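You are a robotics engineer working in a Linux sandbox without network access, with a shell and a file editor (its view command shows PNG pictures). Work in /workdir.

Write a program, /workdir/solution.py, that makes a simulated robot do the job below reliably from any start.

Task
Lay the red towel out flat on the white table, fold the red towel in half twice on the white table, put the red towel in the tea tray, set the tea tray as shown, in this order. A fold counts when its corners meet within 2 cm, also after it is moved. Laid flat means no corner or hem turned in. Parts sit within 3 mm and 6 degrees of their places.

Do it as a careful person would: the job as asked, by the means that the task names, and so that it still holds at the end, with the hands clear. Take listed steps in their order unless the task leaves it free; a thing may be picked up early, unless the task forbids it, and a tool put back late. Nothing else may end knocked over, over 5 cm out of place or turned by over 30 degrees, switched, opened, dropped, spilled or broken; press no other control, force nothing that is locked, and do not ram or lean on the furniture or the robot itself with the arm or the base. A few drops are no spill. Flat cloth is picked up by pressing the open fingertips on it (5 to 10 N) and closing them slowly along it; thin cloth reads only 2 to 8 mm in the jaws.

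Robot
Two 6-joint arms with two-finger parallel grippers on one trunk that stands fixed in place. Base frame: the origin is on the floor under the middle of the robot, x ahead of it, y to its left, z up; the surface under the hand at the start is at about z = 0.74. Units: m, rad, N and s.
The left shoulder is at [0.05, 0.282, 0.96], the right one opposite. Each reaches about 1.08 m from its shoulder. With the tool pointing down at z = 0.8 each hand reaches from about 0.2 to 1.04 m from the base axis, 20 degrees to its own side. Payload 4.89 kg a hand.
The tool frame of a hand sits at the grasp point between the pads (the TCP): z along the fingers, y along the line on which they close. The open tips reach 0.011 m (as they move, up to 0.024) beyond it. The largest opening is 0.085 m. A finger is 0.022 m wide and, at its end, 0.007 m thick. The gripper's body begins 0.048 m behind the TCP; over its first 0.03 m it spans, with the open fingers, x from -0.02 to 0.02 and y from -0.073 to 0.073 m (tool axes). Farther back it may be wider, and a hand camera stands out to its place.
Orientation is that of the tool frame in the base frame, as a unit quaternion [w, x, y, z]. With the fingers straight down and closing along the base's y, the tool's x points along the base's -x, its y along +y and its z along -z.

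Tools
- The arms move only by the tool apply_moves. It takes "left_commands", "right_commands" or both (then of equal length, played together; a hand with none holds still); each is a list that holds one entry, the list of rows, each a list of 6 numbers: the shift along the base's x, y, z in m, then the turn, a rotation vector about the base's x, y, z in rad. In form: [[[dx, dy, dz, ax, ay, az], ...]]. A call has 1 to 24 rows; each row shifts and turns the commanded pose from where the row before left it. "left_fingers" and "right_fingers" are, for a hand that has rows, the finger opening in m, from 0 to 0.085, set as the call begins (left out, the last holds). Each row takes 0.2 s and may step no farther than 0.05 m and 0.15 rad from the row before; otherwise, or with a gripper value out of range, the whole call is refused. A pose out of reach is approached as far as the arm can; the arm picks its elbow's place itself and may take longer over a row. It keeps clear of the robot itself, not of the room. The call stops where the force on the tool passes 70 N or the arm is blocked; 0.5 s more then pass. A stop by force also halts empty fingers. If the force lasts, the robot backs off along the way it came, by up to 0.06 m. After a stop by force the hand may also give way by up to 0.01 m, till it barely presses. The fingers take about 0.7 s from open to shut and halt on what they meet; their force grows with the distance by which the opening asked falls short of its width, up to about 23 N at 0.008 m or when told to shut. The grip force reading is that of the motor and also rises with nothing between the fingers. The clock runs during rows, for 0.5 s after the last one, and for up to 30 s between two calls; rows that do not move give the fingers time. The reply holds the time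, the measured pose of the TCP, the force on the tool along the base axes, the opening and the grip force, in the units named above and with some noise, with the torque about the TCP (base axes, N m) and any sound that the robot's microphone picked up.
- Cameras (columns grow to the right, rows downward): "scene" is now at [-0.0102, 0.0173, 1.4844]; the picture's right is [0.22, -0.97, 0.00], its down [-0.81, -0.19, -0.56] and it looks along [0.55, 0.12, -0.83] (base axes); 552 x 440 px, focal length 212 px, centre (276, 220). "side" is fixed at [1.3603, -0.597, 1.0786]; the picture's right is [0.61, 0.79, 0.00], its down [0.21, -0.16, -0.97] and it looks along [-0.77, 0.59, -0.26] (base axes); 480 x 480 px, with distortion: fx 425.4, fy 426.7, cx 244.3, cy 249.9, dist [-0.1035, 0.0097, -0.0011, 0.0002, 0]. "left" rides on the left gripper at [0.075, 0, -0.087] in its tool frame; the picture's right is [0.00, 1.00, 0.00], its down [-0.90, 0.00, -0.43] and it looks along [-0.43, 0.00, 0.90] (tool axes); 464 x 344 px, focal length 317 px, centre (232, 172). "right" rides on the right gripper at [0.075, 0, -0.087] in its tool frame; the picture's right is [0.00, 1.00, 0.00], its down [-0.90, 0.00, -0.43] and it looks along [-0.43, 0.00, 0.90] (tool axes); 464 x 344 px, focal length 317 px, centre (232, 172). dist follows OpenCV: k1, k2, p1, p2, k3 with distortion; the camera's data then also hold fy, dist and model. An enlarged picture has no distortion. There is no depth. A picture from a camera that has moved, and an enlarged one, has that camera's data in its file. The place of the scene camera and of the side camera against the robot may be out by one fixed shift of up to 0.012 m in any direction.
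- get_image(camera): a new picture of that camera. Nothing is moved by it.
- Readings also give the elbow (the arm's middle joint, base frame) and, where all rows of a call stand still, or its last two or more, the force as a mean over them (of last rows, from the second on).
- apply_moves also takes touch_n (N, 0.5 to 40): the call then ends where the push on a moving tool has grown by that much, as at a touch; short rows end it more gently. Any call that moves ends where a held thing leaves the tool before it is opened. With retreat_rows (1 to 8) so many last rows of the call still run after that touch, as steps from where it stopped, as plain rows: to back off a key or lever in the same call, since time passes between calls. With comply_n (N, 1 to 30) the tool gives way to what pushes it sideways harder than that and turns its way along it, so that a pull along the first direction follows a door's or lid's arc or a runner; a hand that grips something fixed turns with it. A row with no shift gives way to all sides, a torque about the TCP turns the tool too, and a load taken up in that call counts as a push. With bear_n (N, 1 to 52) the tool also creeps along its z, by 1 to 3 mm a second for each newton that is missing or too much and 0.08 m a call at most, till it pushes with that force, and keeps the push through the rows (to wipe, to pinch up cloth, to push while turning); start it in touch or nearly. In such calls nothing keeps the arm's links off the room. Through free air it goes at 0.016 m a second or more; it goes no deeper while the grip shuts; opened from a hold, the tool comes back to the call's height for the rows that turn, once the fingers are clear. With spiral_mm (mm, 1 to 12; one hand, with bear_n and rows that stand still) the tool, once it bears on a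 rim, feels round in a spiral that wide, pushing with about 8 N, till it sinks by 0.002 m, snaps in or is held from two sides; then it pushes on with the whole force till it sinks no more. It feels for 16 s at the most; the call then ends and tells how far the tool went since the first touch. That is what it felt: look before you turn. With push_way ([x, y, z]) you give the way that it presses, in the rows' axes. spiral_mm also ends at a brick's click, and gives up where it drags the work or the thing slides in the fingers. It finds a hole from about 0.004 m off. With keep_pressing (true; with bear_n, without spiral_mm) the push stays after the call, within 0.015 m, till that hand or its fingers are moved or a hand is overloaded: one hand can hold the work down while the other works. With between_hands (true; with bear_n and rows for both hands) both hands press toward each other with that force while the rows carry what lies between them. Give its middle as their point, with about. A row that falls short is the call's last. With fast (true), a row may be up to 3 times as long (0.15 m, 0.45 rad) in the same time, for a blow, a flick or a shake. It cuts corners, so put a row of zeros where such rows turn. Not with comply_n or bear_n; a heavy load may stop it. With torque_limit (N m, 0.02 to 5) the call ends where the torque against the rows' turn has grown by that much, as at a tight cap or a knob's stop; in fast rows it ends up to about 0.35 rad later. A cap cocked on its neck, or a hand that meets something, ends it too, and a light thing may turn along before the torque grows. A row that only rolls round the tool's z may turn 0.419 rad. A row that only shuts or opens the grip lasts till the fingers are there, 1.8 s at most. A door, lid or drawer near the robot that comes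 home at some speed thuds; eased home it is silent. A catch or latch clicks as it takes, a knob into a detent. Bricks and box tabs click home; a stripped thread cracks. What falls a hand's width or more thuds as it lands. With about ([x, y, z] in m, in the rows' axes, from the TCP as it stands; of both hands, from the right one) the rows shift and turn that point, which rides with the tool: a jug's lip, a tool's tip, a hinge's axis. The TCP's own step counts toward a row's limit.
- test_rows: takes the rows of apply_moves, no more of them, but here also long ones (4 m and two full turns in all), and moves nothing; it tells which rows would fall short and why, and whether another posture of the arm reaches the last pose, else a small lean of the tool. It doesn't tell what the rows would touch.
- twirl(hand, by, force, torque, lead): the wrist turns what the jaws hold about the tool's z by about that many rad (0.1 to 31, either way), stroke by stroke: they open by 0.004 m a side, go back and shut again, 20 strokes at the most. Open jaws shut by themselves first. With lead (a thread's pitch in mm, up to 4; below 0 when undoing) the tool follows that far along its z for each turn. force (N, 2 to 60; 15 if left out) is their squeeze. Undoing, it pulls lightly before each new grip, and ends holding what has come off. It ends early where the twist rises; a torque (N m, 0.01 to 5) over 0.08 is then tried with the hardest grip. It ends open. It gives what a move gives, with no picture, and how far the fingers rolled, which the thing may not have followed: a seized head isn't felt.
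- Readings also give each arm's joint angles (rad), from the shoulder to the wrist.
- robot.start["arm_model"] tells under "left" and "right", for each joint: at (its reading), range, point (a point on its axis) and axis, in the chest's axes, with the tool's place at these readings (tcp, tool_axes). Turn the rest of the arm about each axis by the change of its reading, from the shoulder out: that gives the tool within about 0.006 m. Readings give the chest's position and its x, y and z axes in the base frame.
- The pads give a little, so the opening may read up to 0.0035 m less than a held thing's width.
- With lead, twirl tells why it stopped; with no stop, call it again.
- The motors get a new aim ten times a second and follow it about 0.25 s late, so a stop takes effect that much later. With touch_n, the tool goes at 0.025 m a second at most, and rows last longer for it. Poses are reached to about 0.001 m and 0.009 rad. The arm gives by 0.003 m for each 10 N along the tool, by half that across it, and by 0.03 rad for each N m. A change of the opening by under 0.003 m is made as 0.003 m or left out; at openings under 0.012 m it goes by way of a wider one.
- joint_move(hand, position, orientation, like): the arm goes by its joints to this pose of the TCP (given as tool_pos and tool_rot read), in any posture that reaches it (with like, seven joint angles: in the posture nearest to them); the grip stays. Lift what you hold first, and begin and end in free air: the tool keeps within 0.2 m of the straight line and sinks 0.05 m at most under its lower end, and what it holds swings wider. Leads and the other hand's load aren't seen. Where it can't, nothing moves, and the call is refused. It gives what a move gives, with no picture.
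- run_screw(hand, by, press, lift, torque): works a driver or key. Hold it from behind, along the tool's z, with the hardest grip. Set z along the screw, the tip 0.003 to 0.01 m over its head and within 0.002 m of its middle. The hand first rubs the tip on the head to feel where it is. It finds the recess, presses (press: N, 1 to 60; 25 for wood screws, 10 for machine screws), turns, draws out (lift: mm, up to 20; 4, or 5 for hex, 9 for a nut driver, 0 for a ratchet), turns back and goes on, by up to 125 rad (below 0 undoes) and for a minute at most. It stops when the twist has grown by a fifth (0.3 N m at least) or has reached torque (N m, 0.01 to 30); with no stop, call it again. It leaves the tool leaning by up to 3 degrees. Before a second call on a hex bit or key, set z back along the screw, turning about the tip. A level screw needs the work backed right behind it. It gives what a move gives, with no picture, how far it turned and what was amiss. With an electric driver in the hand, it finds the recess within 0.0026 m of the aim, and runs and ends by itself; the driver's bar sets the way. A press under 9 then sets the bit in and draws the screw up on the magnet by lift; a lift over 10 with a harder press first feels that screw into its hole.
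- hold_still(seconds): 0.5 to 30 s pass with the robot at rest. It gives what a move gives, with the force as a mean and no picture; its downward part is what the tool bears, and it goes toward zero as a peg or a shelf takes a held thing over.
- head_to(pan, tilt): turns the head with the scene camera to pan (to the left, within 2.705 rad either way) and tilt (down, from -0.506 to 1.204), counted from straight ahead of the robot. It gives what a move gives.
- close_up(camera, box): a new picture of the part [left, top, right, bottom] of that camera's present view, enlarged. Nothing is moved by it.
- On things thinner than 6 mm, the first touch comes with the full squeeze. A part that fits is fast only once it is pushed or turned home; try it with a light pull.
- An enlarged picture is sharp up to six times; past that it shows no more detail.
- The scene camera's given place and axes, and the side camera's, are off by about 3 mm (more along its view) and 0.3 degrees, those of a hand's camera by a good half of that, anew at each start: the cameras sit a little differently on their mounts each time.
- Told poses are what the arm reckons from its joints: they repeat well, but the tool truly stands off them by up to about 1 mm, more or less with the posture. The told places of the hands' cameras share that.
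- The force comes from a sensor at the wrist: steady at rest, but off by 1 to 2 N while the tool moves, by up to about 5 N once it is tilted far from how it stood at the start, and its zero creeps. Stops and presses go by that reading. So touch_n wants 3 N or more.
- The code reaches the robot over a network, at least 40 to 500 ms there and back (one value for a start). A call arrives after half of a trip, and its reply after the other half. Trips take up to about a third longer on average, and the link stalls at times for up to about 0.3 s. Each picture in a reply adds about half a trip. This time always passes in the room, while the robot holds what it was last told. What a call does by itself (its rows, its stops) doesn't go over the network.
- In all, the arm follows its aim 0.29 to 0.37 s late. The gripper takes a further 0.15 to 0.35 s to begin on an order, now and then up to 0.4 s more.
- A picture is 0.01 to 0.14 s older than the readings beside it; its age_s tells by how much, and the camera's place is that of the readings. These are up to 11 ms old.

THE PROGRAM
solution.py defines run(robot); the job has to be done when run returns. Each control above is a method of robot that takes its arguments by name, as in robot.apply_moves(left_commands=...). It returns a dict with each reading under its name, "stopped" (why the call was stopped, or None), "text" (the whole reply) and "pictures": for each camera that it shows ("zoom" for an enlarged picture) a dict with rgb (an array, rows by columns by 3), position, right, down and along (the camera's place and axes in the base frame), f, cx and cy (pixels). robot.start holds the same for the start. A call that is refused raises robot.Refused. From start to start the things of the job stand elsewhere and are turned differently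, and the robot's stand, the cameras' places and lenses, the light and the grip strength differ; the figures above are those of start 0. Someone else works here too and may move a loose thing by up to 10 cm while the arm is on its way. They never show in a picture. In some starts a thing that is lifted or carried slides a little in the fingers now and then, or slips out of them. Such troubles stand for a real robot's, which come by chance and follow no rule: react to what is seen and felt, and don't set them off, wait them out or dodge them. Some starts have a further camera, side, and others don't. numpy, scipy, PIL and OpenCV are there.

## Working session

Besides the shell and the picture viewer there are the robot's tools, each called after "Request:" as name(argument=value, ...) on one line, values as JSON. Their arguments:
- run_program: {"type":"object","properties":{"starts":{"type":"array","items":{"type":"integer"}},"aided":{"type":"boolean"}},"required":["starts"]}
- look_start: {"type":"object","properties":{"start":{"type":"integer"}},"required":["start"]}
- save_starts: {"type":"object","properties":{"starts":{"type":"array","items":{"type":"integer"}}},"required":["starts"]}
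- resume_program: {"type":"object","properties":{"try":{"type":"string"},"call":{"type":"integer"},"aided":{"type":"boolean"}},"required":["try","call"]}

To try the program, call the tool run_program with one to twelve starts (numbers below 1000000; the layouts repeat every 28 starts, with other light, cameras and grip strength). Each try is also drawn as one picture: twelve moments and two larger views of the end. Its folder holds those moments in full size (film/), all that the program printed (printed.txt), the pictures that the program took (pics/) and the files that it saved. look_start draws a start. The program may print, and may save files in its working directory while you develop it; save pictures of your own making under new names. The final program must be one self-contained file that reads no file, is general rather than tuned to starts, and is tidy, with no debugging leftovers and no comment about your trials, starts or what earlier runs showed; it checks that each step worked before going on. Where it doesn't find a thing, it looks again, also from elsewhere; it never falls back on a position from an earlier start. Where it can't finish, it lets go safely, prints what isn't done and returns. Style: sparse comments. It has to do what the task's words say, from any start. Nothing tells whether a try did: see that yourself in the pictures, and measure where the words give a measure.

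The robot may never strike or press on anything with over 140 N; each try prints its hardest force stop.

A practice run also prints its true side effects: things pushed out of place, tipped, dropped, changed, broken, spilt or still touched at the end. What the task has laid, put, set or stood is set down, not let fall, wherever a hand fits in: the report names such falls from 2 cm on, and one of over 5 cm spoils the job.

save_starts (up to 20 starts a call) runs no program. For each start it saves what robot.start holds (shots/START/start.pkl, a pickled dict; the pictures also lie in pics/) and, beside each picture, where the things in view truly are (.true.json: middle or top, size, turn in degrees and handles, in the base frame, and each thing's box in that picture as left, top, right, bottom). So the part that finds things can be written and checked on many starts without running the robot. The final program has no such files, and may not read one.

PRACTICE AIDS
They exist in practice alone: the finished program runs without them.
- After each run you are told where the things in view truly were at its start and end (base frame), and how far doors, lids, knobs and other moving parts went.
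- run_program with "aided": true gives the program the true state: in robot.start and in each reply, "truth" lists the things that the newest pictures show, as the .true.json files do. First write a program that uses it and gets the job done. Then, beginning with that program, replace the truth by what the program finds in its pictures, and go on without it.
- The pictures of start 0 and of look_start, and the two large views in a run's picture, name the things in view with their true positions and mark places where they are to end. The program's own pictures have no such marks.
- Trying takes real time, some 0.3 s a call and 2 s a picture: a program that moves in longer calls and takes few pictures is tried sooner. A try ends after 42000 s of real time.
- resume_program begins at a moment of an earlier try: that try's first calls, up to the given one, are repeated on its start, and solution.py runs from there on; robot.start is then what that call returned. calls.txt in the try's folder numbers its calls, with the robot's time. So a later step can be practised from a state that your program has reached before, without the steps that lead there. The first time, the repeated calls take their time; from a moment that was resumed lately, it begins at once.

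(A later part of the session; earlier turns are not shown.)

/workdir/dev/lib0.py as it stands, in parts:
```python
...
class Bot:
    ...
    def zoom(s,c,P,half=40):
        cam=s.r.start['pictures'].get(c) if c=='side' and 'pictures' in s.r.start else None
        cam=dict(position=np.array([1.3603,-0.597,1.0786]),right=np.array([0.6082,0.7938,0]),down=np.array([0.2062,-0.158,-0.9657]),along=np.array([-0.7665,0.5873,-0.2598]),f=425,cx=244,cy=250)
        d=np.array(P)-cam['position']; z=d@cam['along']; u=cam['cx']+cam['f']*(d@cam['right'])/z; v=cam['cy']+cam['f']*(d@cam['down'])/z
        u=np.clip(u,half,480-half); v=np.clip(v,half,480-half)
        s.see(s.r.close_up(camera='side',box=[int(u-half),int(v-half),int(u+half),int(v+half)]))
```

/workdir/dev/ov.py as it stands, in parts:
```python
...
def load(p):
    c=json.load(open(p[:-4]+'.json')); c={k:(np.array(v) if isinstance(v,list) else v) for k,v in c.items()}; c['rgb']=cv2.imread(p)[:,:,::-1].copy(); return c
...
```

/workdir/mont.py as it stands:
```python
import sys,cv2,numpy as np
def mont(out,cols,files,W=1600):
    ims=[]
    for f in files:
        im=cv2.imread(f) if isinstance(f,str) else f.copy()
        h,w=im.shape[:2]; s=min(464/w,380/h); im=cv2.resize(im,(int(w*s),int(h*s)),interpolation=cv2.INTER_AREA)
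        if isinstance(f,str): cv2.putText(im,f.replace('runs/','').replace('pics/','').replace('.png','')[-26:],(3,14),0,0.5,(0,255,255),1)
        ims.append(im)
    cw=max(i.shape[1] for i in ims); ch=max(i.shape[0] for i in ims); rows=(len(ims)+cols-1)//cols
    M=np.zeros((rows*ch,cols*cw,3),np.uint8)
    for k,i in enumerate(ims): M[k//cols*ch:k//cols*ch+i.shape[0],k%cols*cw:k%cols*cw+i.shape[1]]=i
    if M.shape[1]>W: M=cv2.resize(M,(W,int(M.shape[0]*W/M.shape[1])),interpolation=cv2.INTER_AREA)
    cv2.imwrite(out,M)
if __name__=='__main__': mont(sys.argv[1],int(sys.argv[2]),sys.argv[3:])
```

```bash
cd /workdir && cat dev/e1.py; for r in 005 006 007 008 009 010 011 012 013 014; do echo "== $r"; head -c 1800 runs/${r}_start0/log.txt; done; cat runs/015_start0/calls.txt | cut -c1-150 | head -90
```

```text
def run(robot):
    b=Bot(robot)
    print(type(robot.start.get('truth')))
    b.go(left=[0.6,0.35,1.15],right=([0.78,-0.1,0.95],DOWN))
    b.pic('right')
    b.go(right=([0.95,-0.05,0.95],DOWN))
    b.pic('right')
    R=Rz(0.3)@DOWN
    b.go(right=([0.785,-0.095,0.80],R),rf=0.05)
    b.pic('right');b.show('right')
    st=b.go(right=[0.785,-0.095,0.74],touch_n=4,v=0.05);b.show('right');print(st['text'])
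    st=b.grip('right',0.05,3,bear_n=6);b.show('right');print(st['text'])
    st=b.grip('right',0.0,8,bear_n=6);b.show('right');print(st['text'])
    b.pic('right');b.pic('side')
    b.go(right=[0.80,-0.08,1.0]);b.show('right')
    b.pic('right');b.pic('side')
    b.go(right=[0.80,-0.05,1.3]);b.show('right')
    b.up(robot.hold_still(seconds=2));b.show('right')
    b.pic('right');b.pic('side');b.pic('scene')
== 005
== 006
 t 22.9 right [0.8193, -0.1198, 1.3593] F [0.1, -1.5, 1.7] w 0.0024 g 22.6
 t 22.9 left [0.619, 0.2455, 1.1232] F [-0.1, -1.3, 1.4] w 0.0852 g 0.1
   towel [[0.836, -0.085, 0.981], [0.91, -0.165, 0.887], [0.808, -0.148, 1.111], [0.834, -0.117, 1.338]] 1.375 0.12 {}
   towel [[0.837, -0.084, 0.981], [0.91, -0.162, 0.887], [0.808, -0.147, 1.111], [0.834, -0.117, 1.338]] 1.375 0.12 {}
   towel [[0.835, -0.086, 0.981], [0.91, -0.163, 0.887], [0.807, -0.149, 1.112], [0.834, -0.117, 1.338]] 1.375 0.12 {}
   towel [[0.836, -0.085, 0.981], [0.91, -0.163, 0.887], [0.808, -0.148, 1.111], [0.834, -0.117, 1.338]] 1.375 0.12 {}
61.14372205734253
== 007
[  18]  t 21.3 right [0.86, 0.0604, 1.27] F [0.6, -1.9, 1.3] w 0.0024 g 22.6
[  20]    towel [[0.869, 0.108, 0.888], [0.993, 0.042, 0.796], [0.876, 0.042, 1.002], [0.874, 0.05, 1.249]] 1.279 0.13 {}
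[  52]    towel [[0.847, 0.027, 0.743], [0.974, 0.023, 0.745], [0.778, -0.141, 0.741], [0.759, -0.283, 0.907]] 0.921 0.34 {}
[  53]    towel [[0.847, 0.027, 0.743], [0.974, 0.023, 0.745], [0.778, -0.141, 0.741], [0.759, -0.283, 0.907]] 0.921 0.34 {}
[  62]   OFF left [-0.049  0.047  0.109]
[  67] bear t 32.5 left [0.9106, 0.0499, 0.875] F [0.0, 0.1, 0.0] w 0.0452 g 0.1
[  77] shut t 34.7 left [0.9116, 0.0501, 0.867] F [0.2, 0.2, 0.0] w 0.0 g 17.7
[  78]    towel [[0.847, 0.027, 0.743], [0.974, 0.023, 0.745], [0.778, -0.141, 0.741], [0.759, -0.283, 0.907]] 0.921 0.34 {}
[  84]   OFF left [ 0.03  -0.1   -0.159]
[  84]   OFF right [-0.101  0.    -0.05 ]
[  85]    towel [[0.809, -0.021, 0.741], [0.94, 0.045, 0.741], [0.788, -0.221, 0.744], [0.777, -0.283, 0.977]] 0.99 0.33 {}
[  91]  t 37.9 right [0.7795, -0.2849, 0.9998] F [0.2, 0.5, 0.5] w 0.0024 g 23.5
[  91]  t 37.9 left [0.9099, 0.0503, 0.8911] F [0.4, 0.3, -0.4] w 0.0 g 17.6
[  96]  t 39.3 right [0.7796, -0.3005, 0.9999] F [0.4, -0.4, -0.2] w 0.0024 g 23.3
[  96]  t 39.3 left [0.9098, 0.0507, 0.891] F [0.2, 0.2, -0.5] w 0.0 g 18.7
[ 100]  t 40.7 right [0.7795, -0.3146, 0.9997] F [0.4, 0.0, 0.0] w 0.0024 g 22.6
[ 100]  t 40.7 left [0.9099, 0.0508, 0.891] F [0.0, 0.3, 0.0] w 0.0 g 18.1
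[ 106]  t 42.1 right [0.7799, -0.3298, 0.9996] F [0.2, 0.6, -0.1] w 0.0024 g 22.5
[ 106]  t 42.1 left [0.9099, 0.0508, 0.891] F [-0.1, 0.5, -0.2] w 0.0 g 18.0
[ 108]    towel [[0.787, -0.067, 0.741], [0.901, 0.025, 0.741], [0.802, -0.27, 0.743], [0.778, -0.343, 0.977]] 0.99 0.35 {}
[ 109]    towel [[0.787, -0.067, 0.741], [0.901, 0.025, 0.741]== 008
[  17]  t 21.3 right [0.7998, 0.1001, 1.2692] F [0.9, -1.7, 1.2] w 0.0024 g 22.6
[  50]    towel [[0.78, 0.02, 0.741], [0.854, 0.035, 0.741], [0.709, -0.187, 0.741], [0.698, -0.293, 0.947]] 0.961 0.3 {}
[  51]    towel [[0.78, 0.02, 0.741], [0.854, 0.035, 0.741], [0.709, -0.187, 0.741], [0.698, -0.293, 0.947]] 0.961 0.3 {}
[  51] lean left 0.0
[  69] bear t 32.7 left [0.8426, 0.0123, 0.766] F [0.1, -0.3, 1.9] w 0.0452 g 0.1
[ 110] shut t 39.1 left [0.8431, 0.0121, 0.7681] F [-0.6, 0.8, 6.1] w 0.0032 g 7.9
[ 112]    towel [[0.781, 0.021, 0.741], [0.851, 0.037, 0.741], [0.709, -0.187, 0.741], [0.698, -0.293, 0.948]] 0.961 0.28 {}
[ 127]    towel [[0.903, 0.022, 0.741], [0.888, 0.216, 0.931], [0.885, -0.101, 0.803], [0.89, -0.283, 1.02]] 1.032 0.18 {}
[ 134]  t 43.7 right [0.8807, -0.2847, 1.0402] F [-0.2, 0.2, 0.7] w 0.0024 g 22.9
[ 134]  t 43.7 left [0.8799, 0.1503, 1.0365] F [-0.9, -0.8, -0.3] w 0.0024 g 5.8
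[ 140]  t 45.1 right [0.8808, -0.2997, 1.0399] F [0.0, 1.0, 1.3] w 0.0024 g 22.2
[ 140]  t 45.1 left [0.8799, 0.1501, 1.0365] F [-1.1, -1.1, -0.5] w 0.0024 g 6.6
[ 147]  t 46.5 right [0.8805, -0.3151, 1.0396] F [0.0, 1.9, 1.2] w 0.0024 g 23.1
[ 147]  t 46.5 left [0.8797, 0.1495, 1.0366] F [-1.0, -2.1, 0.0] w 0.002 g 6.2
[ 153]  t 47.9 right [0.8808, -0.3288, 1.04] F [0.2, 4.1, 0.7] w 0.0024 g 22.4
[ 153]  t 47.9 left [0.8795, 0.1489, 1.0365] F [-1.0, -4.4, -0.1] w 0.002 g 5.8
[ 155]    towel [[0.896, -0.019, 0.769], [0.891, 0.197, 0.921], [0.91, -0.126, 0.834], [0.891, -0.342, 1.02]] 1.036 0.14 {}
[ 156]    towel [[0.898, -0.019, 0.769], [0.892, 0.197, 0.921], [0.89, -0.126, 0.834], [0.891, -0.342, 1.02]] 1.036 0.14 {}
== 009
[  66]  t 32.7 left [0.8427, 0.0122, 0.766] F [0.1, -0.3, 1.9] w 0.0452 g 0.2
[  74]  t 34.5 left [0.8429, 0.012, 0.7651] F [-0.2, 0.1, 5.7] w 0.0456 g 0.3
[  90]  t 37.3 left [0.8434, 0.0121, 0.7678] F [-1.1, 1.0, 6.8] w 0.0024 g 22.2
[  90] ['time: 37.3']
[  92]    towel [[0.782, 0.018, 0.741], [0.851, 0.037, 0.741], [0.709, -0.187, 0.741], [0.698, -0.293, 0.948]] 0.961 0.27 {}
[  99]  t 38.6 left [0.8427, 0.0119, 0.7938] F [0.1, -0.3, 0.2] w 0.0024 g 23.2
[ 100]    towel [[0.775, 0.016, 0.741], [0.841, 0.035, 0.741], [0.709, -0.187, 0.741], [0.698, -0.293, 0.948]] 0.961 0.28 {}
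[ 108]  t 40.1 left [0.8429, 0.0122, 0.8544] F [-0.2, -0.1, -0.3] w 0.0024 g 22.8
[ 109]    towel [[0.773, 0.014, 0.747], [0.819, -0.003, 0.768], [0.709, -0.187, 0.741], [0.698, -0.293, 0.948]] 0.961 0.27 {}
[ 119]  t 42.2 left [0.843, 0.0121, 0.8544] F [-0.3, 0.1, -0.3] w 0.0024 g 23.0
[ 129]  t 44.4 left [0.8799, 0.1502, 1.0402] F [-0.6, -0.4, -0.1] w 0.002 g 23.2
[ 131]    towel [[0.88, 0.04, 0.748], [0.896, 0.198, 0.927], [0.878, -0.094, 0.809], [0.89, -0.283, 1.02]] 1.032 0.17 {}
[ 133]    towel [[0.904, 0.037, 0.746], [0.899, 0.191, 0.925], [0.88, -0.093, 0.809], [0.89, -0.283, 1.02]] 1.032 0.18 {}
== 010
[  96]    towel [[0.85, -0.015, 0.741], [0.686, 0.173, 0.741], [0.782, -0.124, 0.744], [0.691, -0.332, 0.837]] 0.855 0.36 {}
[ 124]    towel [[0.856, -0.017, 0.741], [0.643, 0.128, 0.741], [0.791, -0.137, 0.743], [0.69, -0.333, 0.837]] 0.85 0.43 {}
[ 125]    towel [[0.856, -0.017, 0.741], [0.643, 0.128, 0.741], [0.791, -0.137, 0.743], [0.691, -0.333, 0.837]] 0.85 0.43 {}
[ 125] lean left 0.0
[ 141] bear t 60.3 left [0.8323, -0.0203, 0.7635] F [-1.4, 0.6, 6.6] w 0.0456 g 1.2
[ 171] shut t 66.7 left [0.8323, -0.0206, 0.766] F [-1.9, 0.8, 6.8] w 0.0032 g 3.7
[ 172]    towel [[0.876, 0.0, 0.748], [0.659, 0.135, 0.741], [0.793, -0.136, 0.742], [0.69, -0.333, 0.837]] 0.85 0.42 {}
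[ 193]    towel [[0.86, 0.13, 1.056], [0.898, 0.102, 0.819], [0.91, -0.271, 0.797], [0.867, -0.263, 1.057]] 1.073 0.21 {}
[ 200]  t 72.6 right [0.8605, -0.2507, 1.0794] F [0.0, -1.2, 0.9] w 0.0024 g 22.5
[ 200]  t 72.6 left [0.8593, 0.0925, 1.0767] F [-0.7, 0.2, 0.1] w 0.0032 g 3.1
[ 207]  t 74.0 right [0.8605, -0.2507, 1.0794] F [0.0, -1.4, 1.2] w 0.0024 g 22.7
[ 207]  t 74.0 left [0.8598, 0.1045, 1.0763] F [-0.8, 0.2, -0.1] w 0.0032 g 3.0
[ 213]  t 75.5 right [0.8605, -0.2505, 1.0794] F [0.0, -0.9, 0.9] w 0.0024 g 22.8
[ 213]  t 75.5 left [0.8592, 0.116, 1.0769] F [-0.4, 0.6, 0.2] w 0.0032 g 2.9
[ 219]  t 76.9 right [0.8605, -0.2506, 1.0794] F [-0.4, -0.6, 0.8] w 0.0024 g 22.8
[ 219]  t 76.9 left [0.8595, 0.1288, 1.0762] F [-0.3, -0.3, -0.2] w 0.0032 g 3.1
[ 226]  t 78.3 right [0.8605, -0.2503, 1.0794] F [0.1, -0.2, 1.0] w 0.0024 g 22.6
[ 226]  t 78.3 left [0.8595, 0.1406, 1.0762] F [-0.2, -0.8, 0.3] w 0.0032 g 3.5
[ 231]  t 79.7 right [0.8603, -0.2491, 1.0792] F [-0.2, 2.9, 0.5] w 0.0024 g 22.6
[ 231]  t 79.7 left [0.859, 0.152, 1.0759] F [-0.8, -3.0, 0.3] w 0.0032 g 3.3
[ 233]    towel [[0.848, 0== 011
[ 161]  t 82.4 left [1.0201, 0.1546, 1.0713] F [-1.5, -2.7, 0.2] w 0.0036 g 3.8
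[ 163]    towel [[1.016, 0.173, 1.026], [1.065, 0.18, 0.83], [1.075, -0.23, 0.793], [1.029, -0.251, 1.048]] 1.074 0.12 {}
[ 190]    towel [[0.692, 0.167, 0.742], [0.895, 0.21, 0.746], [0.96, -0.235, 0.747], [0.692, -0.25, 0.747]] 0.769 0.73 {}
[ 190]  t 87.7 left [0.7004, 0.1552, 0.7715] F [1.0, -4.1, 3.0] w 0.004 g 5.0
[ 190]  t 87.7 right [0.7003, -0.2398, 0.7702] F [0.5, 5.0, 0.1] w 0.0024 g 22.6
[ 203]    towel [[0.691, 0.17, 0.741], [0.893, 0.21, 0.746], [0.959, -0.235, 0.747], [0.69, -0.244, 0.754]] 0.769 0.77 {}
[ 203] FAR right [ 0.76 -0.05  1.14] 0.8464947643524808
[ 208]   OFF right [-0.006 -0.02  -0.027] 0.8464947643524808
[ 208]    towel [[0.691, 0.17, 0.741], [0.893, 0.21, 0.746], [0.959, -0.235, 0.747], [0.687, -0.245, 0.748]] 0.769 0.77 {}
[ 209]    towel [[0.691, 0.17, 0.741], [0.893, 0.21, 0.746], [0.959, -0.235, 0.747], [0.687, -0.245, 0.748]] 0.769 0.77 {}
[ 209]    towel [[0.691, 0.17, 0.741], [0.893, 0.21, 0.746], [0.959, -0.235, 0.747], [0.687, -0.245, 0.748]] 0.769 0.77 {}
== 012
[  32]    towel [[0.97, 0.186, 0.754], [0.815, 0.197, 0.741], [0.737, -0.241, 0.741], [0.986, -0.253, 0.763]] 0.781 0.75 {}
[  32]  t 87.4 left [0.9813, 0.1503, 0.786] F [-1.4, 0.8, 0.1] w 0.0032 g 2.9
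[  32]  t 87.4 right [0.9796, -0.2403, 0.7855] F [0.3, 0.3, 0.7] w 0.0024 g 22.6
[  47]    towel [[0.985, 0.183, 0.744], [0.815, 0.197, 0.741], [0.737, -0.241, 0.741], [1.038, -0.239, 0.75]] 0.769 0.82 {}
[  48]    towel [[0.985, 0.183, 0.744], [0.815, 0.197, 0.741], [0.737, -0.241, 0.741], [1.038, -0.239, 0.75]] 0.769 0.82 {}
== 013
[  56]    towel [[0.985, 0.183, 0.744], [0.815, 0.197, 0.741], [0.737, -0.241, 0.741], [1.038, -0.239, 0.75]] 0.769 0.82 {}
[  66] bear t 104.7 right [0.7508, -0.217, 0.765] F [-1.4, -0.3, 5.8] w 0.0304 g 0.3
[  66] bear t 104.7 left [0.8153, 0.1724, 0.7671] F [-1.1, -0.3, 5.0] w 0.03 g 0.1
[  74] shut t 107.0 right [0.7508, -0.217, 0.7655] F [1.7, 0.2, 5.3] w 0.0 g 19.0
[  74] shut t 107.0 left [0.8154, 0.1724, 0.7676] F [-1.1, 0.7, 3.6] w 0.002 g 22.7
[  76]    towel [[0.985, 0.183, 0.744], [0.809, 0.196, 0.741], [0.737, -0.233, 0.745], [1.037, -0.241, 0.75]] 0.769 0.79 {}
[  77]    towel [[0.985, 0.183, 0.744], [0.809, 0.196, 0.741], [0.737, -0.233, 0.745], [1.037, -0.241, 0.75]] 0.769 0.79 {}
[  82] stopped stopped in row 3 (right hand): the held thing left the tool; the commanded pose is now the measured one
[  82]   OFF left [-0.195  0.005 -0.253] 0.7726223225138177
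== 014
[   0]    towel [[0.985, 0.183, 0.744], [0.815, 0.197, 0.741], [0.737, -0.241, 0.741], [1.038, -0.239, 0.75]] 0.769 0.82 {}
[   2] ===== bis (0.016, 0.016) 0.785 0.035 [ 0.737 -0.241]
[   9]  t 103.8 right [0.7535, -0.2245, 0.7644] F [-2.4, -0.8, 8.2] w 0.0356 g 0.3
[  20]  t 106.4 right [0.7534, -0.2241, 0.7655] F [-0.5, -0.7, 6.1] w 0.002 g 23.3
[  25]  t 107.6 right [0.7529, -0.2242, 0.8117] F [0.0, -0.1, -0.1] w 0.0024 g 22.7
[  26]    towel [[0.985, 0.183, 0.743], [0.806, 0.187, 0.741], [0.737, -0.241, 0.798], [1.028, -0.251, 0.741]] 0.798 0.81 {}
[  37]    towel [[0.985, 0.183, 0.743], [0.806, 0.188, 0.741], [0.735, -0.244, 0.758], [1.028, -0.251, 0.741]] 0.766 0.81 {}
[  37] ===== bis (0.021, 0.021) 0.785 0.045 [ 0.735 -0.244]
[  42]  t 115.6 right [0.757, -0.2235, 0.7627] F [-2.3, -1.4, 10.1] w 0.046 g 1.5
[  65]  t 121.8 right [0.7567, -0.2228, 0.7655] F [0.5, 0.3, 6.0] w 0.0028 g 7.3
[  70]  t 123.0 right [0.756, -0.2229, 0.8124] F [0.1, 0.0, -0.3] w 0.0028 g 6.6
[  71]    towel [[0.985, 0.182, 0.743], [0.795, 0.177, 0.741], [0.736, -0.243, 0.814], [1.005, -0.261, 0.746]] 0.814 0.78 {}
[  86]    towel [[0.985, 0.182, 0.744], [0.795, 0.177, 0.741], [0.757, -0.266, 0.749], [1.005, -0.261, 0.746]] 0.77 0.79 {}
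[  86] ===== b (0.012, 0.02) 1.57 0.04 [ 0.757 -0.266]
[  89]  t 132.0 right [0.77, -0.2461, 0.7623] F [-2.2, -0.7, 7.9] w 0.0408 g 1.2
[  96]  t 134.4 right [0.7707, -0.246, 0.764] F [1.2, -0.1, 5.6] w 0.0024 g 22.6
[ 101]  t 135.6 right [0.7698, -0.2461, 0.8105] F [-0.1, 0.0, -0.9] w 0.0024 g 23.1
[ 102]    towel [[0.985, 0.18, 0.743], [0.79, 0.172, 0.741], [0.769, -0.266, 0.796], [1.005, -0.261, 0.746]] 0.813 0.78 {}
[ 112]    towel [[0.985, 0.18, 0.743], [0.79, 0.173, 0.741], [0.766, -0.271, 0.747], [1.005, -0.261, 0.746]] 0.773 0.79 {}
[ 112] ===== c (1 2.2 s apply_moves
2 2.3 s get_image
3 4.2 s apply_moves
4 4.3 s get_image
5 6.3 s apply_moves
6 6.5 s get_image
7 9.3 s apply_moves
8 10.7 s apply_moves
9 14.1 s apply_moves
10 14.2 s get_image
11 14.5 s get_image
12 16.6 s apply_moves
13 16.8 s get_image
14 17.0 s get_image
15 18.9 s apply_moves
16 21.3 s apply_moves
17 25.9 s apply_moves
18 28.6 s apply_moves
19 28.7 s get_image
20 29.0 s get_image
21 31.5 s apply_moves
22 32.7 s apply_moves
23 34.5 s apply_moves
24 37.3 s apply_moves
25 37.5 s get_image
26 38.6 s apply_moves
27 38.8 s get_image
28 40.1 s apply_moves
29 40.2 s get_image
30 40.5 s close_up
31 42.2 s apply_moves
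32 44.4 s apply_moves
33 44.6 s get_image
34 44.8 s get_image
35 49.0 s apply_moves
36 49.2 s get_image
37 50.5 s apply_moves
38 52.5 s apply_moves
39 55.5 s apply_moves
40 55.7 s get_image
41 56.0 s get_image
42 58.5 s apply_moves
43 60.3 s apply_moves
44 66.7 s apply_moves
45 66.9 s get_image
46 71.0 s apply_moves
47 71.1 s get_image
48 72.6 s apply_moves
49 74.0 s apply_moves
50 75.5 s apply_moves
51 76.9 s apply_moves
52 78.3 s apply_moves
53 79.7 s apply_moves
54 79.9 s get_image
55 80.1 s get_image
56 85.8 s apply_moves
57 87.4 s apply_moves
58 87.6 s get_image
59 90.1 s apply_moves
60 94.2 s apply_moves
61 96.9 s apply_moves
62 97.1 s get_image
63 97.3 s get_image
64 97.6 s get_image
65 100.9 s apply_moves
66 102.9 s apply_moves
67 104.7 s apply_moves
68 106.8 s apply_moves
69 111.0 s apply_moves
70 111.1 s get_image
71 116.0 s apply_moves
72 116.2 s get_image
73 116.5 s get_image
74 116.7 s get_image
75 118.4 s apply_moves
76 120.8 s apply_moves
77 122.0 s apply_moves
78 122.2 s get_image
79 122.5 s get_image
80 125.9 s apply_moves
81 128.8 s apply_moves
82 128.9 s get_image
83 129.2 s get_imagehead: cannot open 'runs/005_start0/log.txt' for reading: No such file or directory
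```

```bash
cd /workdir && python3 mont.py v/m1.png 3 runs/030_start{0,2,3,5,14,19}/pics/002_*.png && ls runs/0{05,06,07,08,09,10,11,12,13,14,15}_start0/pics | head -120
```

```text
runs/005_start0/pics:
000_left.json
000_left.png
000_right.json
000_right.png
000_scene.json
000_scene.png
000_side.json
000_side.png
002_right.json
002_right.png
004_right.json
004_right.png
007_right.json
007_right.png
012_right.json
012_right.png
013_side.json
013_side.png
015_right.json
015_right.png
016_side.json
016_side.png
020_right.json
020_right.png
021_side.json
021_side.png
022_scene.json
022_scene.png

runs/006_start0/pics:
022_left.json
022_left.png
023_side.json
023_side.png
024_right.json
024_right.png
026_scene.json
026_scene.png
027_zoom.json
027_zoom.png

runs/007_start0/pics:
021_side.json
021_side.png
025_side.json
025_side.png
026_left.json
026_left.png
031_left.json
031_left.png
033_side.json
033_side.png
040_side.json
040_side.png
041_scene.json
041_scene.png

runs/008_start0/pics:
024_side.json
024_side.png
025_left.json
025_left.png
031_left.json
031_left.png
033_side.json
033_side.png
039_side.json
039_side.png
040_scene.json
040_scene.png

runs/009_start0/pics:
033_left.json
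033_left.png
035_left.json
035_left.png
037_left.json
037_left.png
038_zoom.json
038_zoom.png
042_side.json
042_side.png
043_left.json
043_left.png

runs/010_start0/pics:
045_left.json
045_left.png
047_side.json
047_side.png
053_side.json
053_side.png
054_left.json
054_left.png
059_left.json
059_left.png
061_side.json
061_side.png
070_side.json
070_side.png
071_scene.json
071_scene.png

runs/011_start0/pics:
073_scene.json
073_scene.png
075_side.json
075_side.png
078_side.json
078_side.png
080_side.json
080_side.png
083_side.json
083_side.png
084_right.json
084_right.png
085_scene.json
085_scene.png
```

View /workdir/v/m1.png

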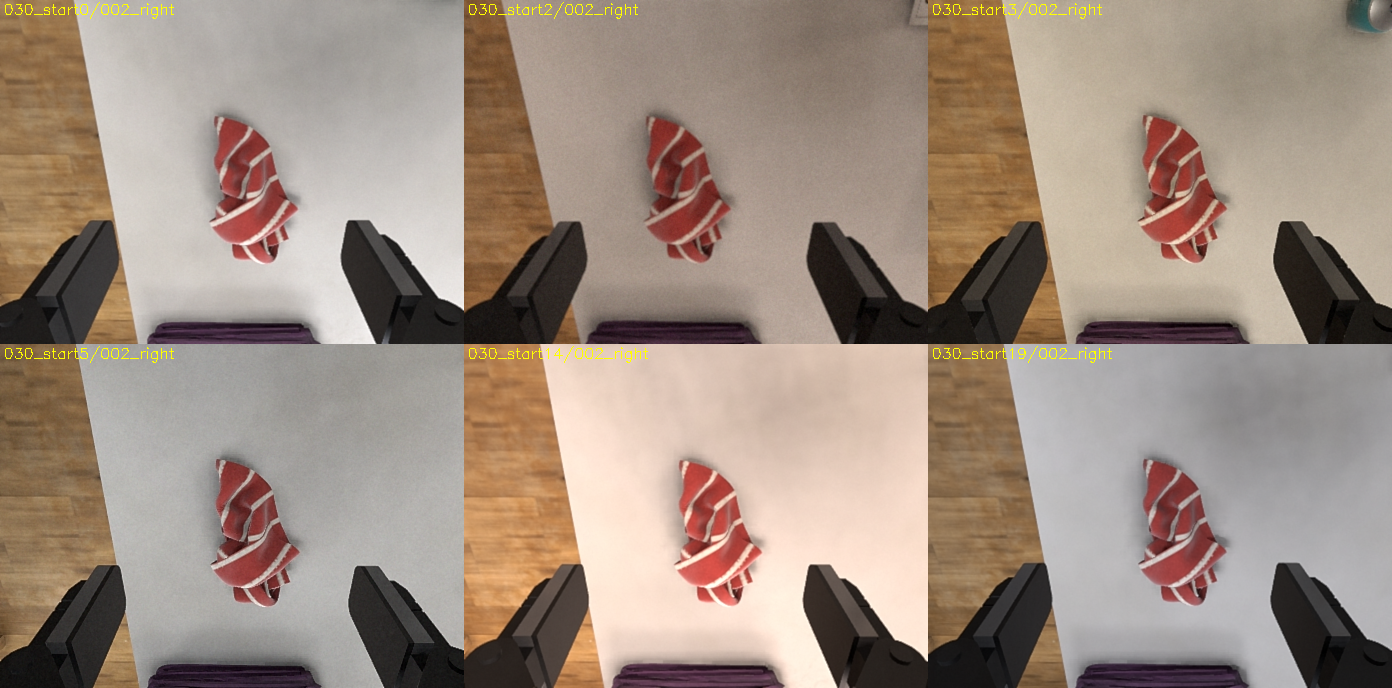

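```bash
cd /workdir && ls runs/015_start0/pics/*.png runs/019_start0/pics/*.png runs/016_start0/pics/*.png runs/017_start0/pics/*.png | xargs -n8; python3 mont.py v/m1.png 3 $(ls runs/012_start0/pics/*right.png | tail -1) $(ls runs/015_start0/pics/*right.png | tail -2) $(ls runs/016_start0/pics/*right.png | tail -1) $(ls runs/019_start0/pics/*right.png | tail -1) $(ls runs/028_start0/pics/*right.png | tail -1) $(ls runs/010_start0/pics/*left.png | tail -2) $(ls runs/009_start0/pics/*left.png | head -1)
```

```text
runs/015_start0/pics/086_side.png runs/015_start0/pics/087_right.png runs/015_start0/pics/095_side.png runs/015_start0/pics/097_side.png runs/015_start0/pics/098_right.png runs/015_start0/pics/099_left.png runs/015_start0/pics/104_right.png runs/015_start0/pics/105_left.png
runs/015_start0/pics/109_right.png runs/015_start0/pics/110_side.png runs/016_start0/pics/111_side.png runs/016_start0/pics/112_right.png runs/016_start0/pics/121_right.png runs/016_start0/pics/122_left.png runs/016_start0/pics/123_zoom.png runs/016_start0/pics/124_zoom.png
runs/016_start0/pics/129_right.png runs/016_start0/pics/130_left.png runs/016_start0/pics/131_zoom.png runs/016_start0/pics/132_zoom.png runs/016_start0/pics/136_right.png runs/017_start0/pics/112_side.png runs/017_start0/pics/113_right.png runs/017_start0/pics/115_right.png
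runs/017_start0/pics/120_left.png runs/017_start0/pics/121_zoom.png runs/017_start0/pics/125_right.png runs/017_start0/pics/130_left.png runs/017_start0/pics/131_zoom.png runs/017_start0/pics/134_right.png runs/017_start0/pics/139_left.png runs/017_start0/pics/140_zoom.png
runs/017_start0/pics/143_right.png runs/017_start0/pics/148_left.png runs/017_start0/pics/149_zoom.png runs/017_start0/pics/152_right.png runs/017_start0/pics/157_left.png runs/017_start0/pics/158_zoom.png runs/017_start0/pics/161_right.png runs/017_start0/pics/166_left.png
runs/017_start0/pics/167_zoom.png runs/017_start0/pics/170_right.png runs/019_start0/pics/112_side.png runs/019_start0/pics/113_right.png runs/019_start0/pics/122_side.png runs/019_start0/pics/123_right.png runs/019_start0/pics/126_side.png runs/019_start0/pics/127_right.png
runs/019_start0/pics/130_side.png runs/019_start0/pics/134_right.png
```

View /workdir/v/m1.png

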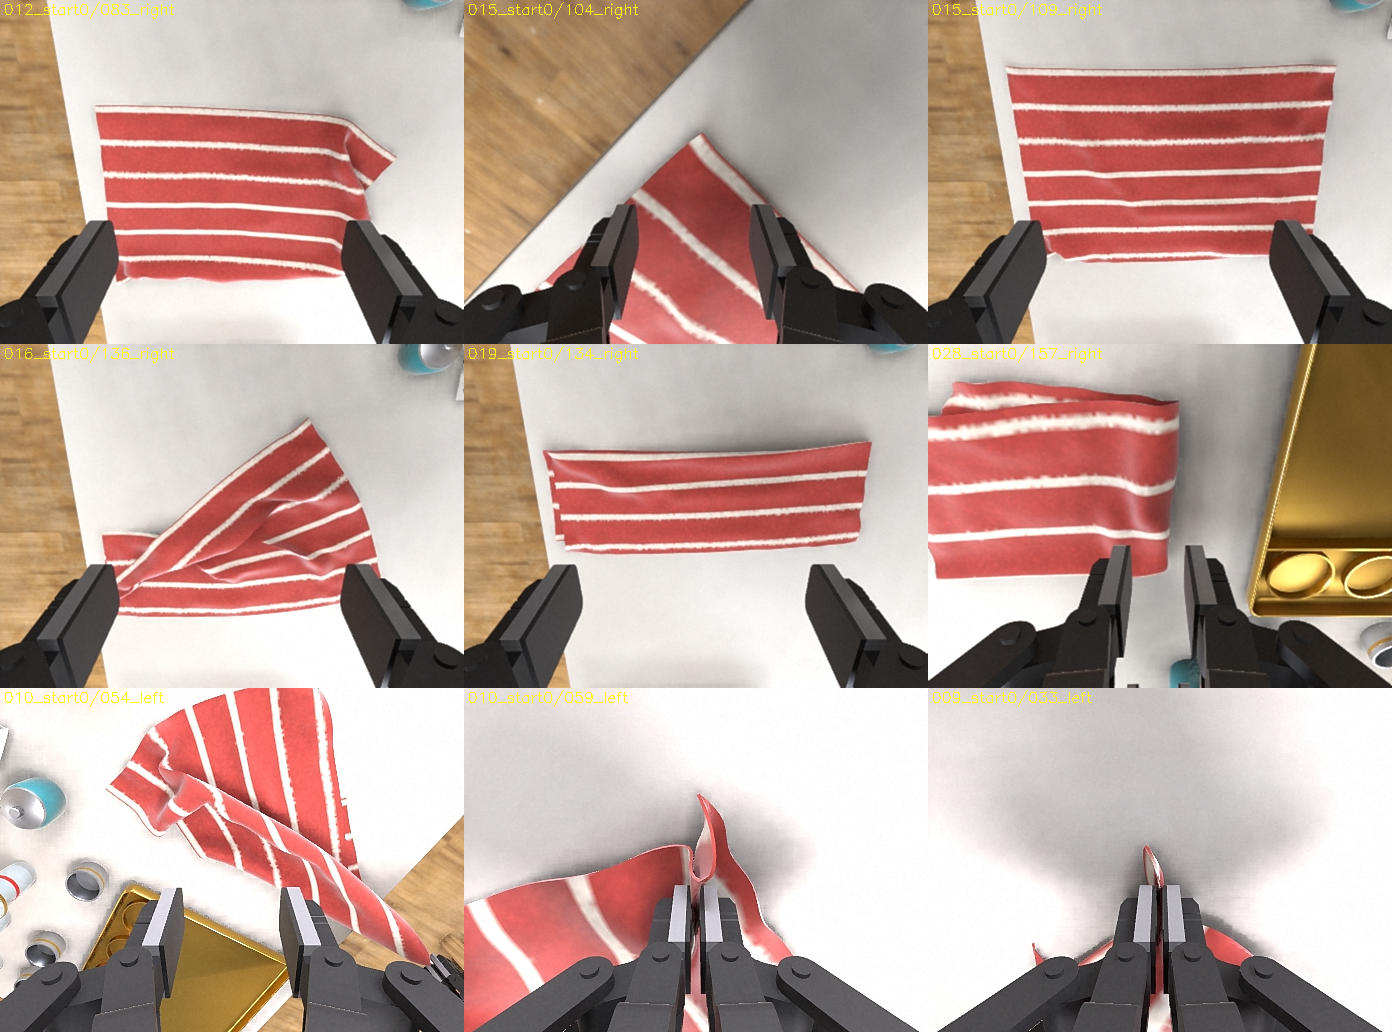

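```bash
cd /workdir && cat > src/a_base.py <<'EOF'
"""Lay the red towel flat, fold it twice, put it in the tea tray and set the tray."""
from collections import namedtuple

import cv2
import numpy as np
from scipy import ndimage, optimize
from scipy.spatial.transform import Rotation

HANDS = ("left", "right")
SIDE = {"left": 1, "right": -1}
TABLE_Z = 0.74
CLOTH_Z = TABLE_Z + 0.002
OPEN = 0.085
TIP = 0.024  # shut fingertips beyond the TCP
DOWN = np.diag([-1.0, 1.0, -1.0])
X, Y = np.eye(2)


class Trouble(Exception):
    """A step did not work."""


def turn(x=0.0, y=0.0, z=0.0):
    return Rotation.from_rotvec([x, y, z]).as_matrix()


def unit(v):
    return np.asarray(v, float) / max(np.linalg.norm(v), 1e-9)


def heading(angle):
    return np.array([np.cos(angle), np.sin(angle)])


def bearing(v):
    return float(np.arctan2(v[1], v[0]))


def left_of(v):
    return np.array([-v[1], v[0]])


def wrap(angle):
    return (angle + np.pi) % (2 * np.pi) - np.pi


def dist(a, b):
    return float(np.linalg.norm(np.subtract(a, b)))


def disc(radius):
    r = int(round(radius))
    return (np.hypot(*np.mgrid[-r:r + 1, -r:r + 1]) <= r + 0.3).astype(np.uint8)


class View:
    """A hand-camera picture with its geometry."""

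    def __init__(self, picture, opening=OPEN):
        self.rgb = self.balanced(np.asarray(picture["rgb"], np.float32))
        self.origin = np.asarray(picture["position"], float)
        self.axes = np.array([picture["right"], picture["down"], picture["along"]], float)
        self.f = picture["f"]
        self.centre = np.array([picture["cx"], picture["cy"]]) - 0.5
        rows, cols = np.indices(self.rgb.shape[:2])
        below, beside = (rows - self.centre[1]) / self.f, abs(cols - self.centre[0]) / self.f
        above_fingers = below < 0.05 + 8 * opening ** 2
        self.clear = (above_fingers | (beside < 4 * opening - 0.025)).astype(np.float32)

    @staticmethod
    def balanced(rgb):
        """The picture with the colour cast of the table taken out."""
        px = rgb.reshape(-1, 3)
        top, low = px.max(1), px.min(1)
        grey = px[(top - low < 0.22 * top) & (top > 90) & (top < 250)]
        if len(grey) < 500:
            return rgb
        cast = np.median(grey / grey.mean(1, keepdims=True), axis=0)
        clipped = np.clip((rgb.min(2, keepdims=True) - 235) / 20, 0, 1)
        return (rgb / (cast + (1 - cast) * clipped)).astype(np.float32)

    def project(self, points):
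        d = (np.asarray(points, float) - self.origin) @ self.axes.T
        return self.centre + self.f * d[..., :2] / np.maximum(d[..., 2:], 1e-3)

    def sample(self, image, points):
        uv = self.project(points).astype(np.float32)
        flat = uv.reshape(-1, uv.shape[-2], 2)
        got = cv2.remap(image, flat[..., 0], flat[..., 1], cv2.INTER_LINEAR)
        return got.reshape(uv.shape[:-1] + image.shape[2:])

    def sees(self, points):
        return self.sample(self.clear, points) > 0.99


class Grid:
    """Square cells on a level plane; rows run along x and columns along y."""

    def __init__(self, low, high, step):
        self.low, self.step = np.asarray(low, float), step
        self.x = np.arange(low[0], high[0], step)
        self.y = np.arange(low[1], high[1], step)

    def points(self, z):
        x, y = np.meshgrid(self.x, self.y, indexing="ij")
        return np.stack([x, y, np.full_like(x, z)], -1)

    def place(self, cells):
        return self.low + self.step * np.asarray(cells, float)

    def at(self, image, xy):
        cells = np.moveaxis((np.asarray(xy) - self.low) / self.step, -1, 0)
        return ndimage.map_coordinates(image.astype(np.float32), cells, order=1)
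EOF
cat > src/b_arms.py <<'EOF'


# ---------------------------------------------------------------- arms

def pose(xy, z, yaw=0.0, lean=(0.0, 0.0)):
    """Place of the shut fingertips, the way the camera faces, and the way the fingertips lean."""
    return np.array([xy[0], xy[1], z, yaw, lean[0], lean[1]], float)


def shifted(p, xy=(0.0, 0.0), z=0.0):
    return p + pose(xy, z)


def rotation(p):
    return turn(x=p[5], y=-p[4]) @ turn(z=p[3]) @ DOWN


def tcp(p):
    return p[:3] - TIP * rotation(p)[:, 2]


def arm_span(hand, p):
    """How far the arm's two long links stretch for a pose, and their bearing."""
    along = rotation(p)[:, 2]
    wrist = tcp(p) - 0.242 * along - [0.06, 0.42 * SIDE[hand], 0.96]
    pan = bearing(wrist) + SIDE[hand] * np.arcsin(min(1, 0.134 / np.linalg.norm(wrist[:2])))
    joint = wrist - 0.1 * unit(np.cross(along, [-np.sin(pan), np.cos(pan), 0]))
    return np.hypot(joint[:2] @ heading(pan), joint[2]), pan


def in_reach(hand, p):
    return arm_span(hand, p)[0] < 0.803


def can_roll(hand, p):
    return abs(arm_span(hand, p)[1] - p[3]) < 2.9


def eased(hand, p):
    """The pose, leaned ahead as far as the arm needs to reach it."""
    options = [p + pose((0, 0), 0, lean=(more, 0)) for more in np.arange(0, 1.3 - p[4], 0.03)]
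    return next((q for q in options if in_reach(hand, q)),
                min(options, key=lambda q: arm_span(hand, q)[0]))


class Arms:
    def __init__(self, robot):
        self.robot = robot
        self.now = dict(robot.start)

    def call(self, tool, **args):
        try:
            reply = getattr(self.robot, tool)(**args)
        except self.robot.Refused as refusal:
            raise Trouble(f"{tool} was refused: {refusal}") from refusal
        self.now.update(reply)
        return reply

    def width(self, hand):
        return self.now[hand + "_grip_width"]

    def force(self, hand):
        return np.array(self.now[hand + "_contact_force"])

    def pose(self, hand):
        w, x, y, z = self.now[hand + "_tool_rot"]
        axes = Rotation.from_quat([x, y, z, w]).as_matrix()
        tips = np.array(self.now[hand + "_tool_pos"]) + TIP * axes[:, 2]
        lean = unit(axes[:2, 2]) * np.arctan2(np.linalg.norm(axes[:2, 2]), -axes[2, 2])
        yaw = bearing((turn(x=lean[1], y=-lean[0]).T @ axes @ DOWN)[:, 0])
        joints = self.now[hand + "_joint angles"]
        rolled = joints[0] - joints[-1]
        return pose(tips, tips[2], rolled + wrap(yaw - rolled), lean)

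    def look(self, hand):
        return View(self.call("get_image", camera=hand)["pictures"][hand], self.width(hand))

    def rows(self, paths, speed):
        """Rows that take the hands through their poses in step."""
        trails = {hand: [self.pose(hand)] for hand in paths}
        for k in range(max(len(path) for path in paths.values())):
            legs = {hand: (trails[hand][-1], eased(hand, path[min(k, len(path) - 1)]))
                    for hand, path in paths.items()}
            count = 1
            for a, b in legs.values():
                way, swing = dist(a[:3], b[:3]), dist(a[3:], b[3:])
                count = max(count, way / (0.2 * speed), (way + TIP * swing) / 0.049, swing / 0.135)
            for hand, (a, b) in legs.items():
                trails[hand] += list(np.linspace(a, b, int(np.ceil(count)) + 1)[1:])
        rows = {}
        for hand, trail in trails.items():
            turns = Rotation.from_matrix([rotation(p) for p in trail])
            steps = np.diff([tcp(p) for p in trail], axis=0)
            rows[hand] = np.hstack([steps, (turns[1:] * turns[:-1].inv()).as_rotvec()]).tolist()
        return rows, {hand: trail[-1] for hand, trail in trails.items()}

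    def play(self, rows, fingers=None, **options):
        """Run rows; tells why they were stopped, if they were."""
        for first in range(0, max(map(len, rows.values())), 24):
            args = {hand + "_commands": [part[first:first + 24]] for hand, part in rows.items()}
            if fingers is not None:
                args.update({hand + "_fingers": float(fingers) for hand in rows})
            stopped = self.call("apply_moves", **args, **options)["stopped"]
            if stopped:
                return stopped
        return None

    def move(self, paths, speed=0.25, fingers=None, rest=0):
        paths = {hand: np.atleast_2d(path) for hand, path in paths.items()}
        rows, ends = self.rows(paths, speed)
        stopped = self.play({hand: part + [[0.0] * 6] * rest for hand, part in rows.items()}, fingers)
        if stopped:
            raise Trouble(stopped)
        for hand, end in ends.items():
            if dist(self.pose(hand)[:3], end[:3]) > 0.025:
                raise Trouble(f"the {hand} hand fell short")

    def feel(self, hand, goal, newtons):
        """Creep toward a pose; tells whether something resisted on the way."""
        rows, _ = self.rows({hand: [goal]}, 0.05)
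        stopped = self.play(rows, touch_n=newtons)
        if stopped and "left the tool" in stopped:
            raise Trouble(stopped)
        return bool(stopped)

    def grip(self, hands, opening, rows=4, **options):
        self.play({hand: [[0.0] * 6] * rows for hand in hands}, opening, **options)

    def shift(self, hands, xy=(0.0, 0.0), z=0.0, **options):
        self.move({hand: shifted(self.pose(hand), xy, z) for hand in hands}, **options)

    def travel(self, goals, height, **options):
        """Go to poses by way of a safe height."""
        paths = {}
        for hand, goal in goals.items():
            here = self.pose(hand)
            paths[hand] = [shifted(p, z=max(0.0, height - p[2])) for p in (here, goal)] + [goal]
        self.move(paths, **options)
EOF
cat > src/c_outline.py <<'EOF'


# ---------------------------------------------------------------- seeing the towel

LONG, SHORT = 0.45, 0.30
TOP = Grid((0.2, -0.5), (1.3, 0.5), 0.001)
Corner = namedtuple("Corner", "at inward angle")


def redness(view):
    r, g, b = np.moveaxis(cv2.GaussianBlur(view.rgb, (0, 0), 0.6), 2, 0)
    return (r - g - 1.5 * abs(g - b)) / (r + 25) * (r > 45)


class Outline:
    """The towel's shape on the table; a later view overrides an earlier one where it sees."""

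    def __init__(self, views, z=CLOTH_Z):
        self.views = list(views)
        points = TOP.points(z)
        self.red = np.zeros(points.shape[:2], np.float32)
        hems = np.zeros_like(self.red)
        self.seen = np.zeros(self.red.shape, bool)
        self.changed = 0.0
        for view in self.views:
            image = np.maximum(redness(view), 0)
            thin = cv2.morphologyEx(image, cv2.MORPH_TOPHAT, disc(3))
            sees, red = view.sees(points), view.sample(image, points)
            old, new = (self.filled(part > 0.24) & sees & self.seen for part in (self.red, red))
            self.changed = (old ^ new).sum() / max((old | new).sum(), 3000)
            self.red[sees], hems[sees] = red[sees], view.sample(thin, points)[sees]
            self.seen |= sees
        solid = self.largest(self.filled(cv2.morphologyEx(
            (self.red > 0.24).astype(np.uint8), cv2.MORPH_OPEN, disc(2))))
        near = cv2.dilate(solid.astype(np.uint8), disc(12)) > 0
        # The outer stripes are as white as the table; only a thin red hem bounds them.
        self.mask = self.largest(self.filled(near & ((self.red > 0.24) | (hems > 0.045))))
        self.area = self.mask.sum() * TOP.step ** 2
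        if self.area < 0.003:
            raise Trouble("the towel is not in sight")
        contours, _ = cv2.findContours(self.mask.astype(np.uint8), cv2.RETR_EXTERNAL,
                                       cv2.CHAIN_APPROX_NONE)
        self.cells = contours[0][:, 0, ::-1]
        self.rim = TOP.place(self.cells)
        self.middle = TOP.place(np.argwhere(self.mask).mean(0))

    @staticmethod
    def filled(mask):
        return cv2.morphologyEx(mask.astype(np.uint8), cv2.MORPH_CLOSE, disc(8)) > 0

    @staticmethod
    def largest(mask):
        labels, count = ndimage.label(mask)
        if not count:
            return mask
        return ndimage.binary_fill_holes(labels == np.bincount(labels[mask]).argmax())

    def corners(self, radius=35, widest=2.3):
        """Points of the rim with little cloth around them."""
        kernel = disc(radius).astype(np.float32)
        share = cv2.filter2D(self.mask.astype(np.float32), -1, kernel / kernel.sum())
        angles = 2 * np.pi * share[tuple(self.cells.T)]
        offsets = np.argwhere(kernel) - radius
        found = []
        for k in np.argsort(angles):
            if angles[k] > widest:
                break
            if all(dist(self.rim[k], other.at) > 0.04 for other in found):
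                around = tuple(np.clip(self.cells[k] + offsets, 0, np.array(self.mask.shape) - 1).T)
                if self.seen[around].mean() > 0.8:
                    found.append(Corner(self.rim[k], unit(offsets[self.mask[around]].mean(0)), angles[k]))
        return found
EOF
cat > dev/ld.py <<'EOF'
import json,glob,cv2,numpy as np,sys
sys.path.insert(0,'/workdir')
from mont import mont
def pic(f):
    j=json.load(open(f[:-4]+'.json')); j['rgb']=cv2.imread(f)[...,::-1]; return j
def src(*names):
    g={}
    for f in sorted(glob.glob('/workdir/src/*.py')):
        if not names or any(n in f for n in names): exec(compile(open(f).read(),f,'exec'),g)
    return g
def truth(n):
    T={}
    for f in glob.glob('/workdir/shots/%d/pics/*.true.json'%(n%28)):
        j=json.load(open(f)); j=j['things'] if isinstance(j,dict) else j
        for t in j: T[t['name']+str(t.get('centre'))]=t
    return list(T.values())
def draw(g,o,box=None,marks=(),label=''):
    TOP=g['TOP']; P=TOP.points(0.742); im=np.zeros(P.shape,np.uint8)
    for v in o.views:
        s=v.sees(P); im[s]=np.clip(v.sample(v.rgb,P)[s][:,::-1],0,255)
    im[tuple(o.cells.T)]=(0,255,0)
    c=lambda p:tuple(int(round(a)) for a in ((np.array(p[:2])-TOP.low)/TOP.step)[::-1])
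    for k in o.corners():
        cv2.line(im,c(k.at),c(k.at+0.028*k.inward),(255,0,0),2); cv2.putText(im,'%d'%np.degrees(k.angle),c(k.at),0,0.5,(255,0,0),1)
    for m in marks: cv2.circle(im,c(m),4,(0,0,0),1)
    (a,b),(d,e)=c(box[0] if box else (0.62,-0.35)),c(box[1] if box else (1.1,0.27))
    im=np.ascontiguousarray(im[b:e,a:d][::-1,::-1]); cv2.putText(im,label,(3,16),0,0.6,(0,255,255),2)
    return im
EOF
cat > dev/t.py <<'EOF'
from ld import *
import time
g=src()
fs=[glob.glob('runs/030_start%d/pics/002_*.png'%n)[0] for n in (0,2,3,5,14,19)]+['runs/012_start0/pics/083_right.png','runs/015_start0/pics/109_right.png','runs/019_start0/pics/134_right.png']
ims=[]
for f in fs:
    t=time.time(); o=g['Outline']([g['View'](pic(f))]); c=o.corners(); print(f,round(time.time()-t,2),round(o.area/0.135,3),[(k.at.round(3).tolist(),round(np.degrees(k.angle))) for k in c])
    ims.append(draw(g,o))
mont('v/m1.png',3,ims)
EOF
python3 dev/t.py
```

```text
runs/030_start0/pics/002_right.png 0.42 0.194 [([0.774, -0.101], 82), ([0.936, 0.033], 102), ([1.052, -0.007], 112), ([1.001, 0.022], 117), ([1.043, -0.073], 118), ([0.965, -0.117], 129)]
runs/030_start2/pics/002_right.png 0.3 0.192 [([0.773, -0.152], 80), ([1.041, -0.13], 110), ([0.938, -0.023], 111), ([1.052, -0.067], 119), ([1.001, -0.035], 126), ([0.961, -0.168], 128)]
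runs/030_start3/pics/002_right.png 0.3 0.194 [([0.771, -0.1], 80), ([0.933, 0.034], 105), ([1.048, -0.003], 111), ([0.997, 0.025], 111), ([1.039, -0.072], 118), ([0.963, -0.115], 131)]
runs/030_start5/pics/002_right.png 0.28 0.194 [([0.771, -0.1], 81), ([0.932, 0.033], 106), ([0.997, 0.024], 110), ([1.048, -0.005], 115), ([1.039, -0.073], 117), ([0.962, -0.116], 129)]
runs/030_start14/pics/002_right.png 0.28 0.19 [([0.773, -0.101], 80), ([0.934, 0.032], 101), ([1.046, -0.003], 106), ([1.039, -0.074], 110), ([0.997, 0.022], 114), ([0.972, -0.114], 130)]
runs/030_start19/pics/002_right.png 0.3 0.191 [([0.772, -0.101], 82), ([0.932, 0.032], 107), ([1.046, -0.006], 114), ([0.997, 0.022], 115), ([1.038, -0.072], 118), ([0.961, -0.116], 130)]
runs/012_start0/pics/083_right.png 0.3 0.793 [([0.815, 0.197], 91), ([0.738, -0.238], 104), ([0.876, -0.245], 127)]
runs/015_start0/pics/109_right.png 0.3 0.932 [([0.683, -0.257], 89), ([0.683, 0.19], 95), ([0.874, -0.255], 123)]
runs/019_start0/pics/134_right.png 0.3 0.539 [([0.743, -0.265], 83), ([0.73, 0.198], 89), ([0.879, 0.204], 115)]
```

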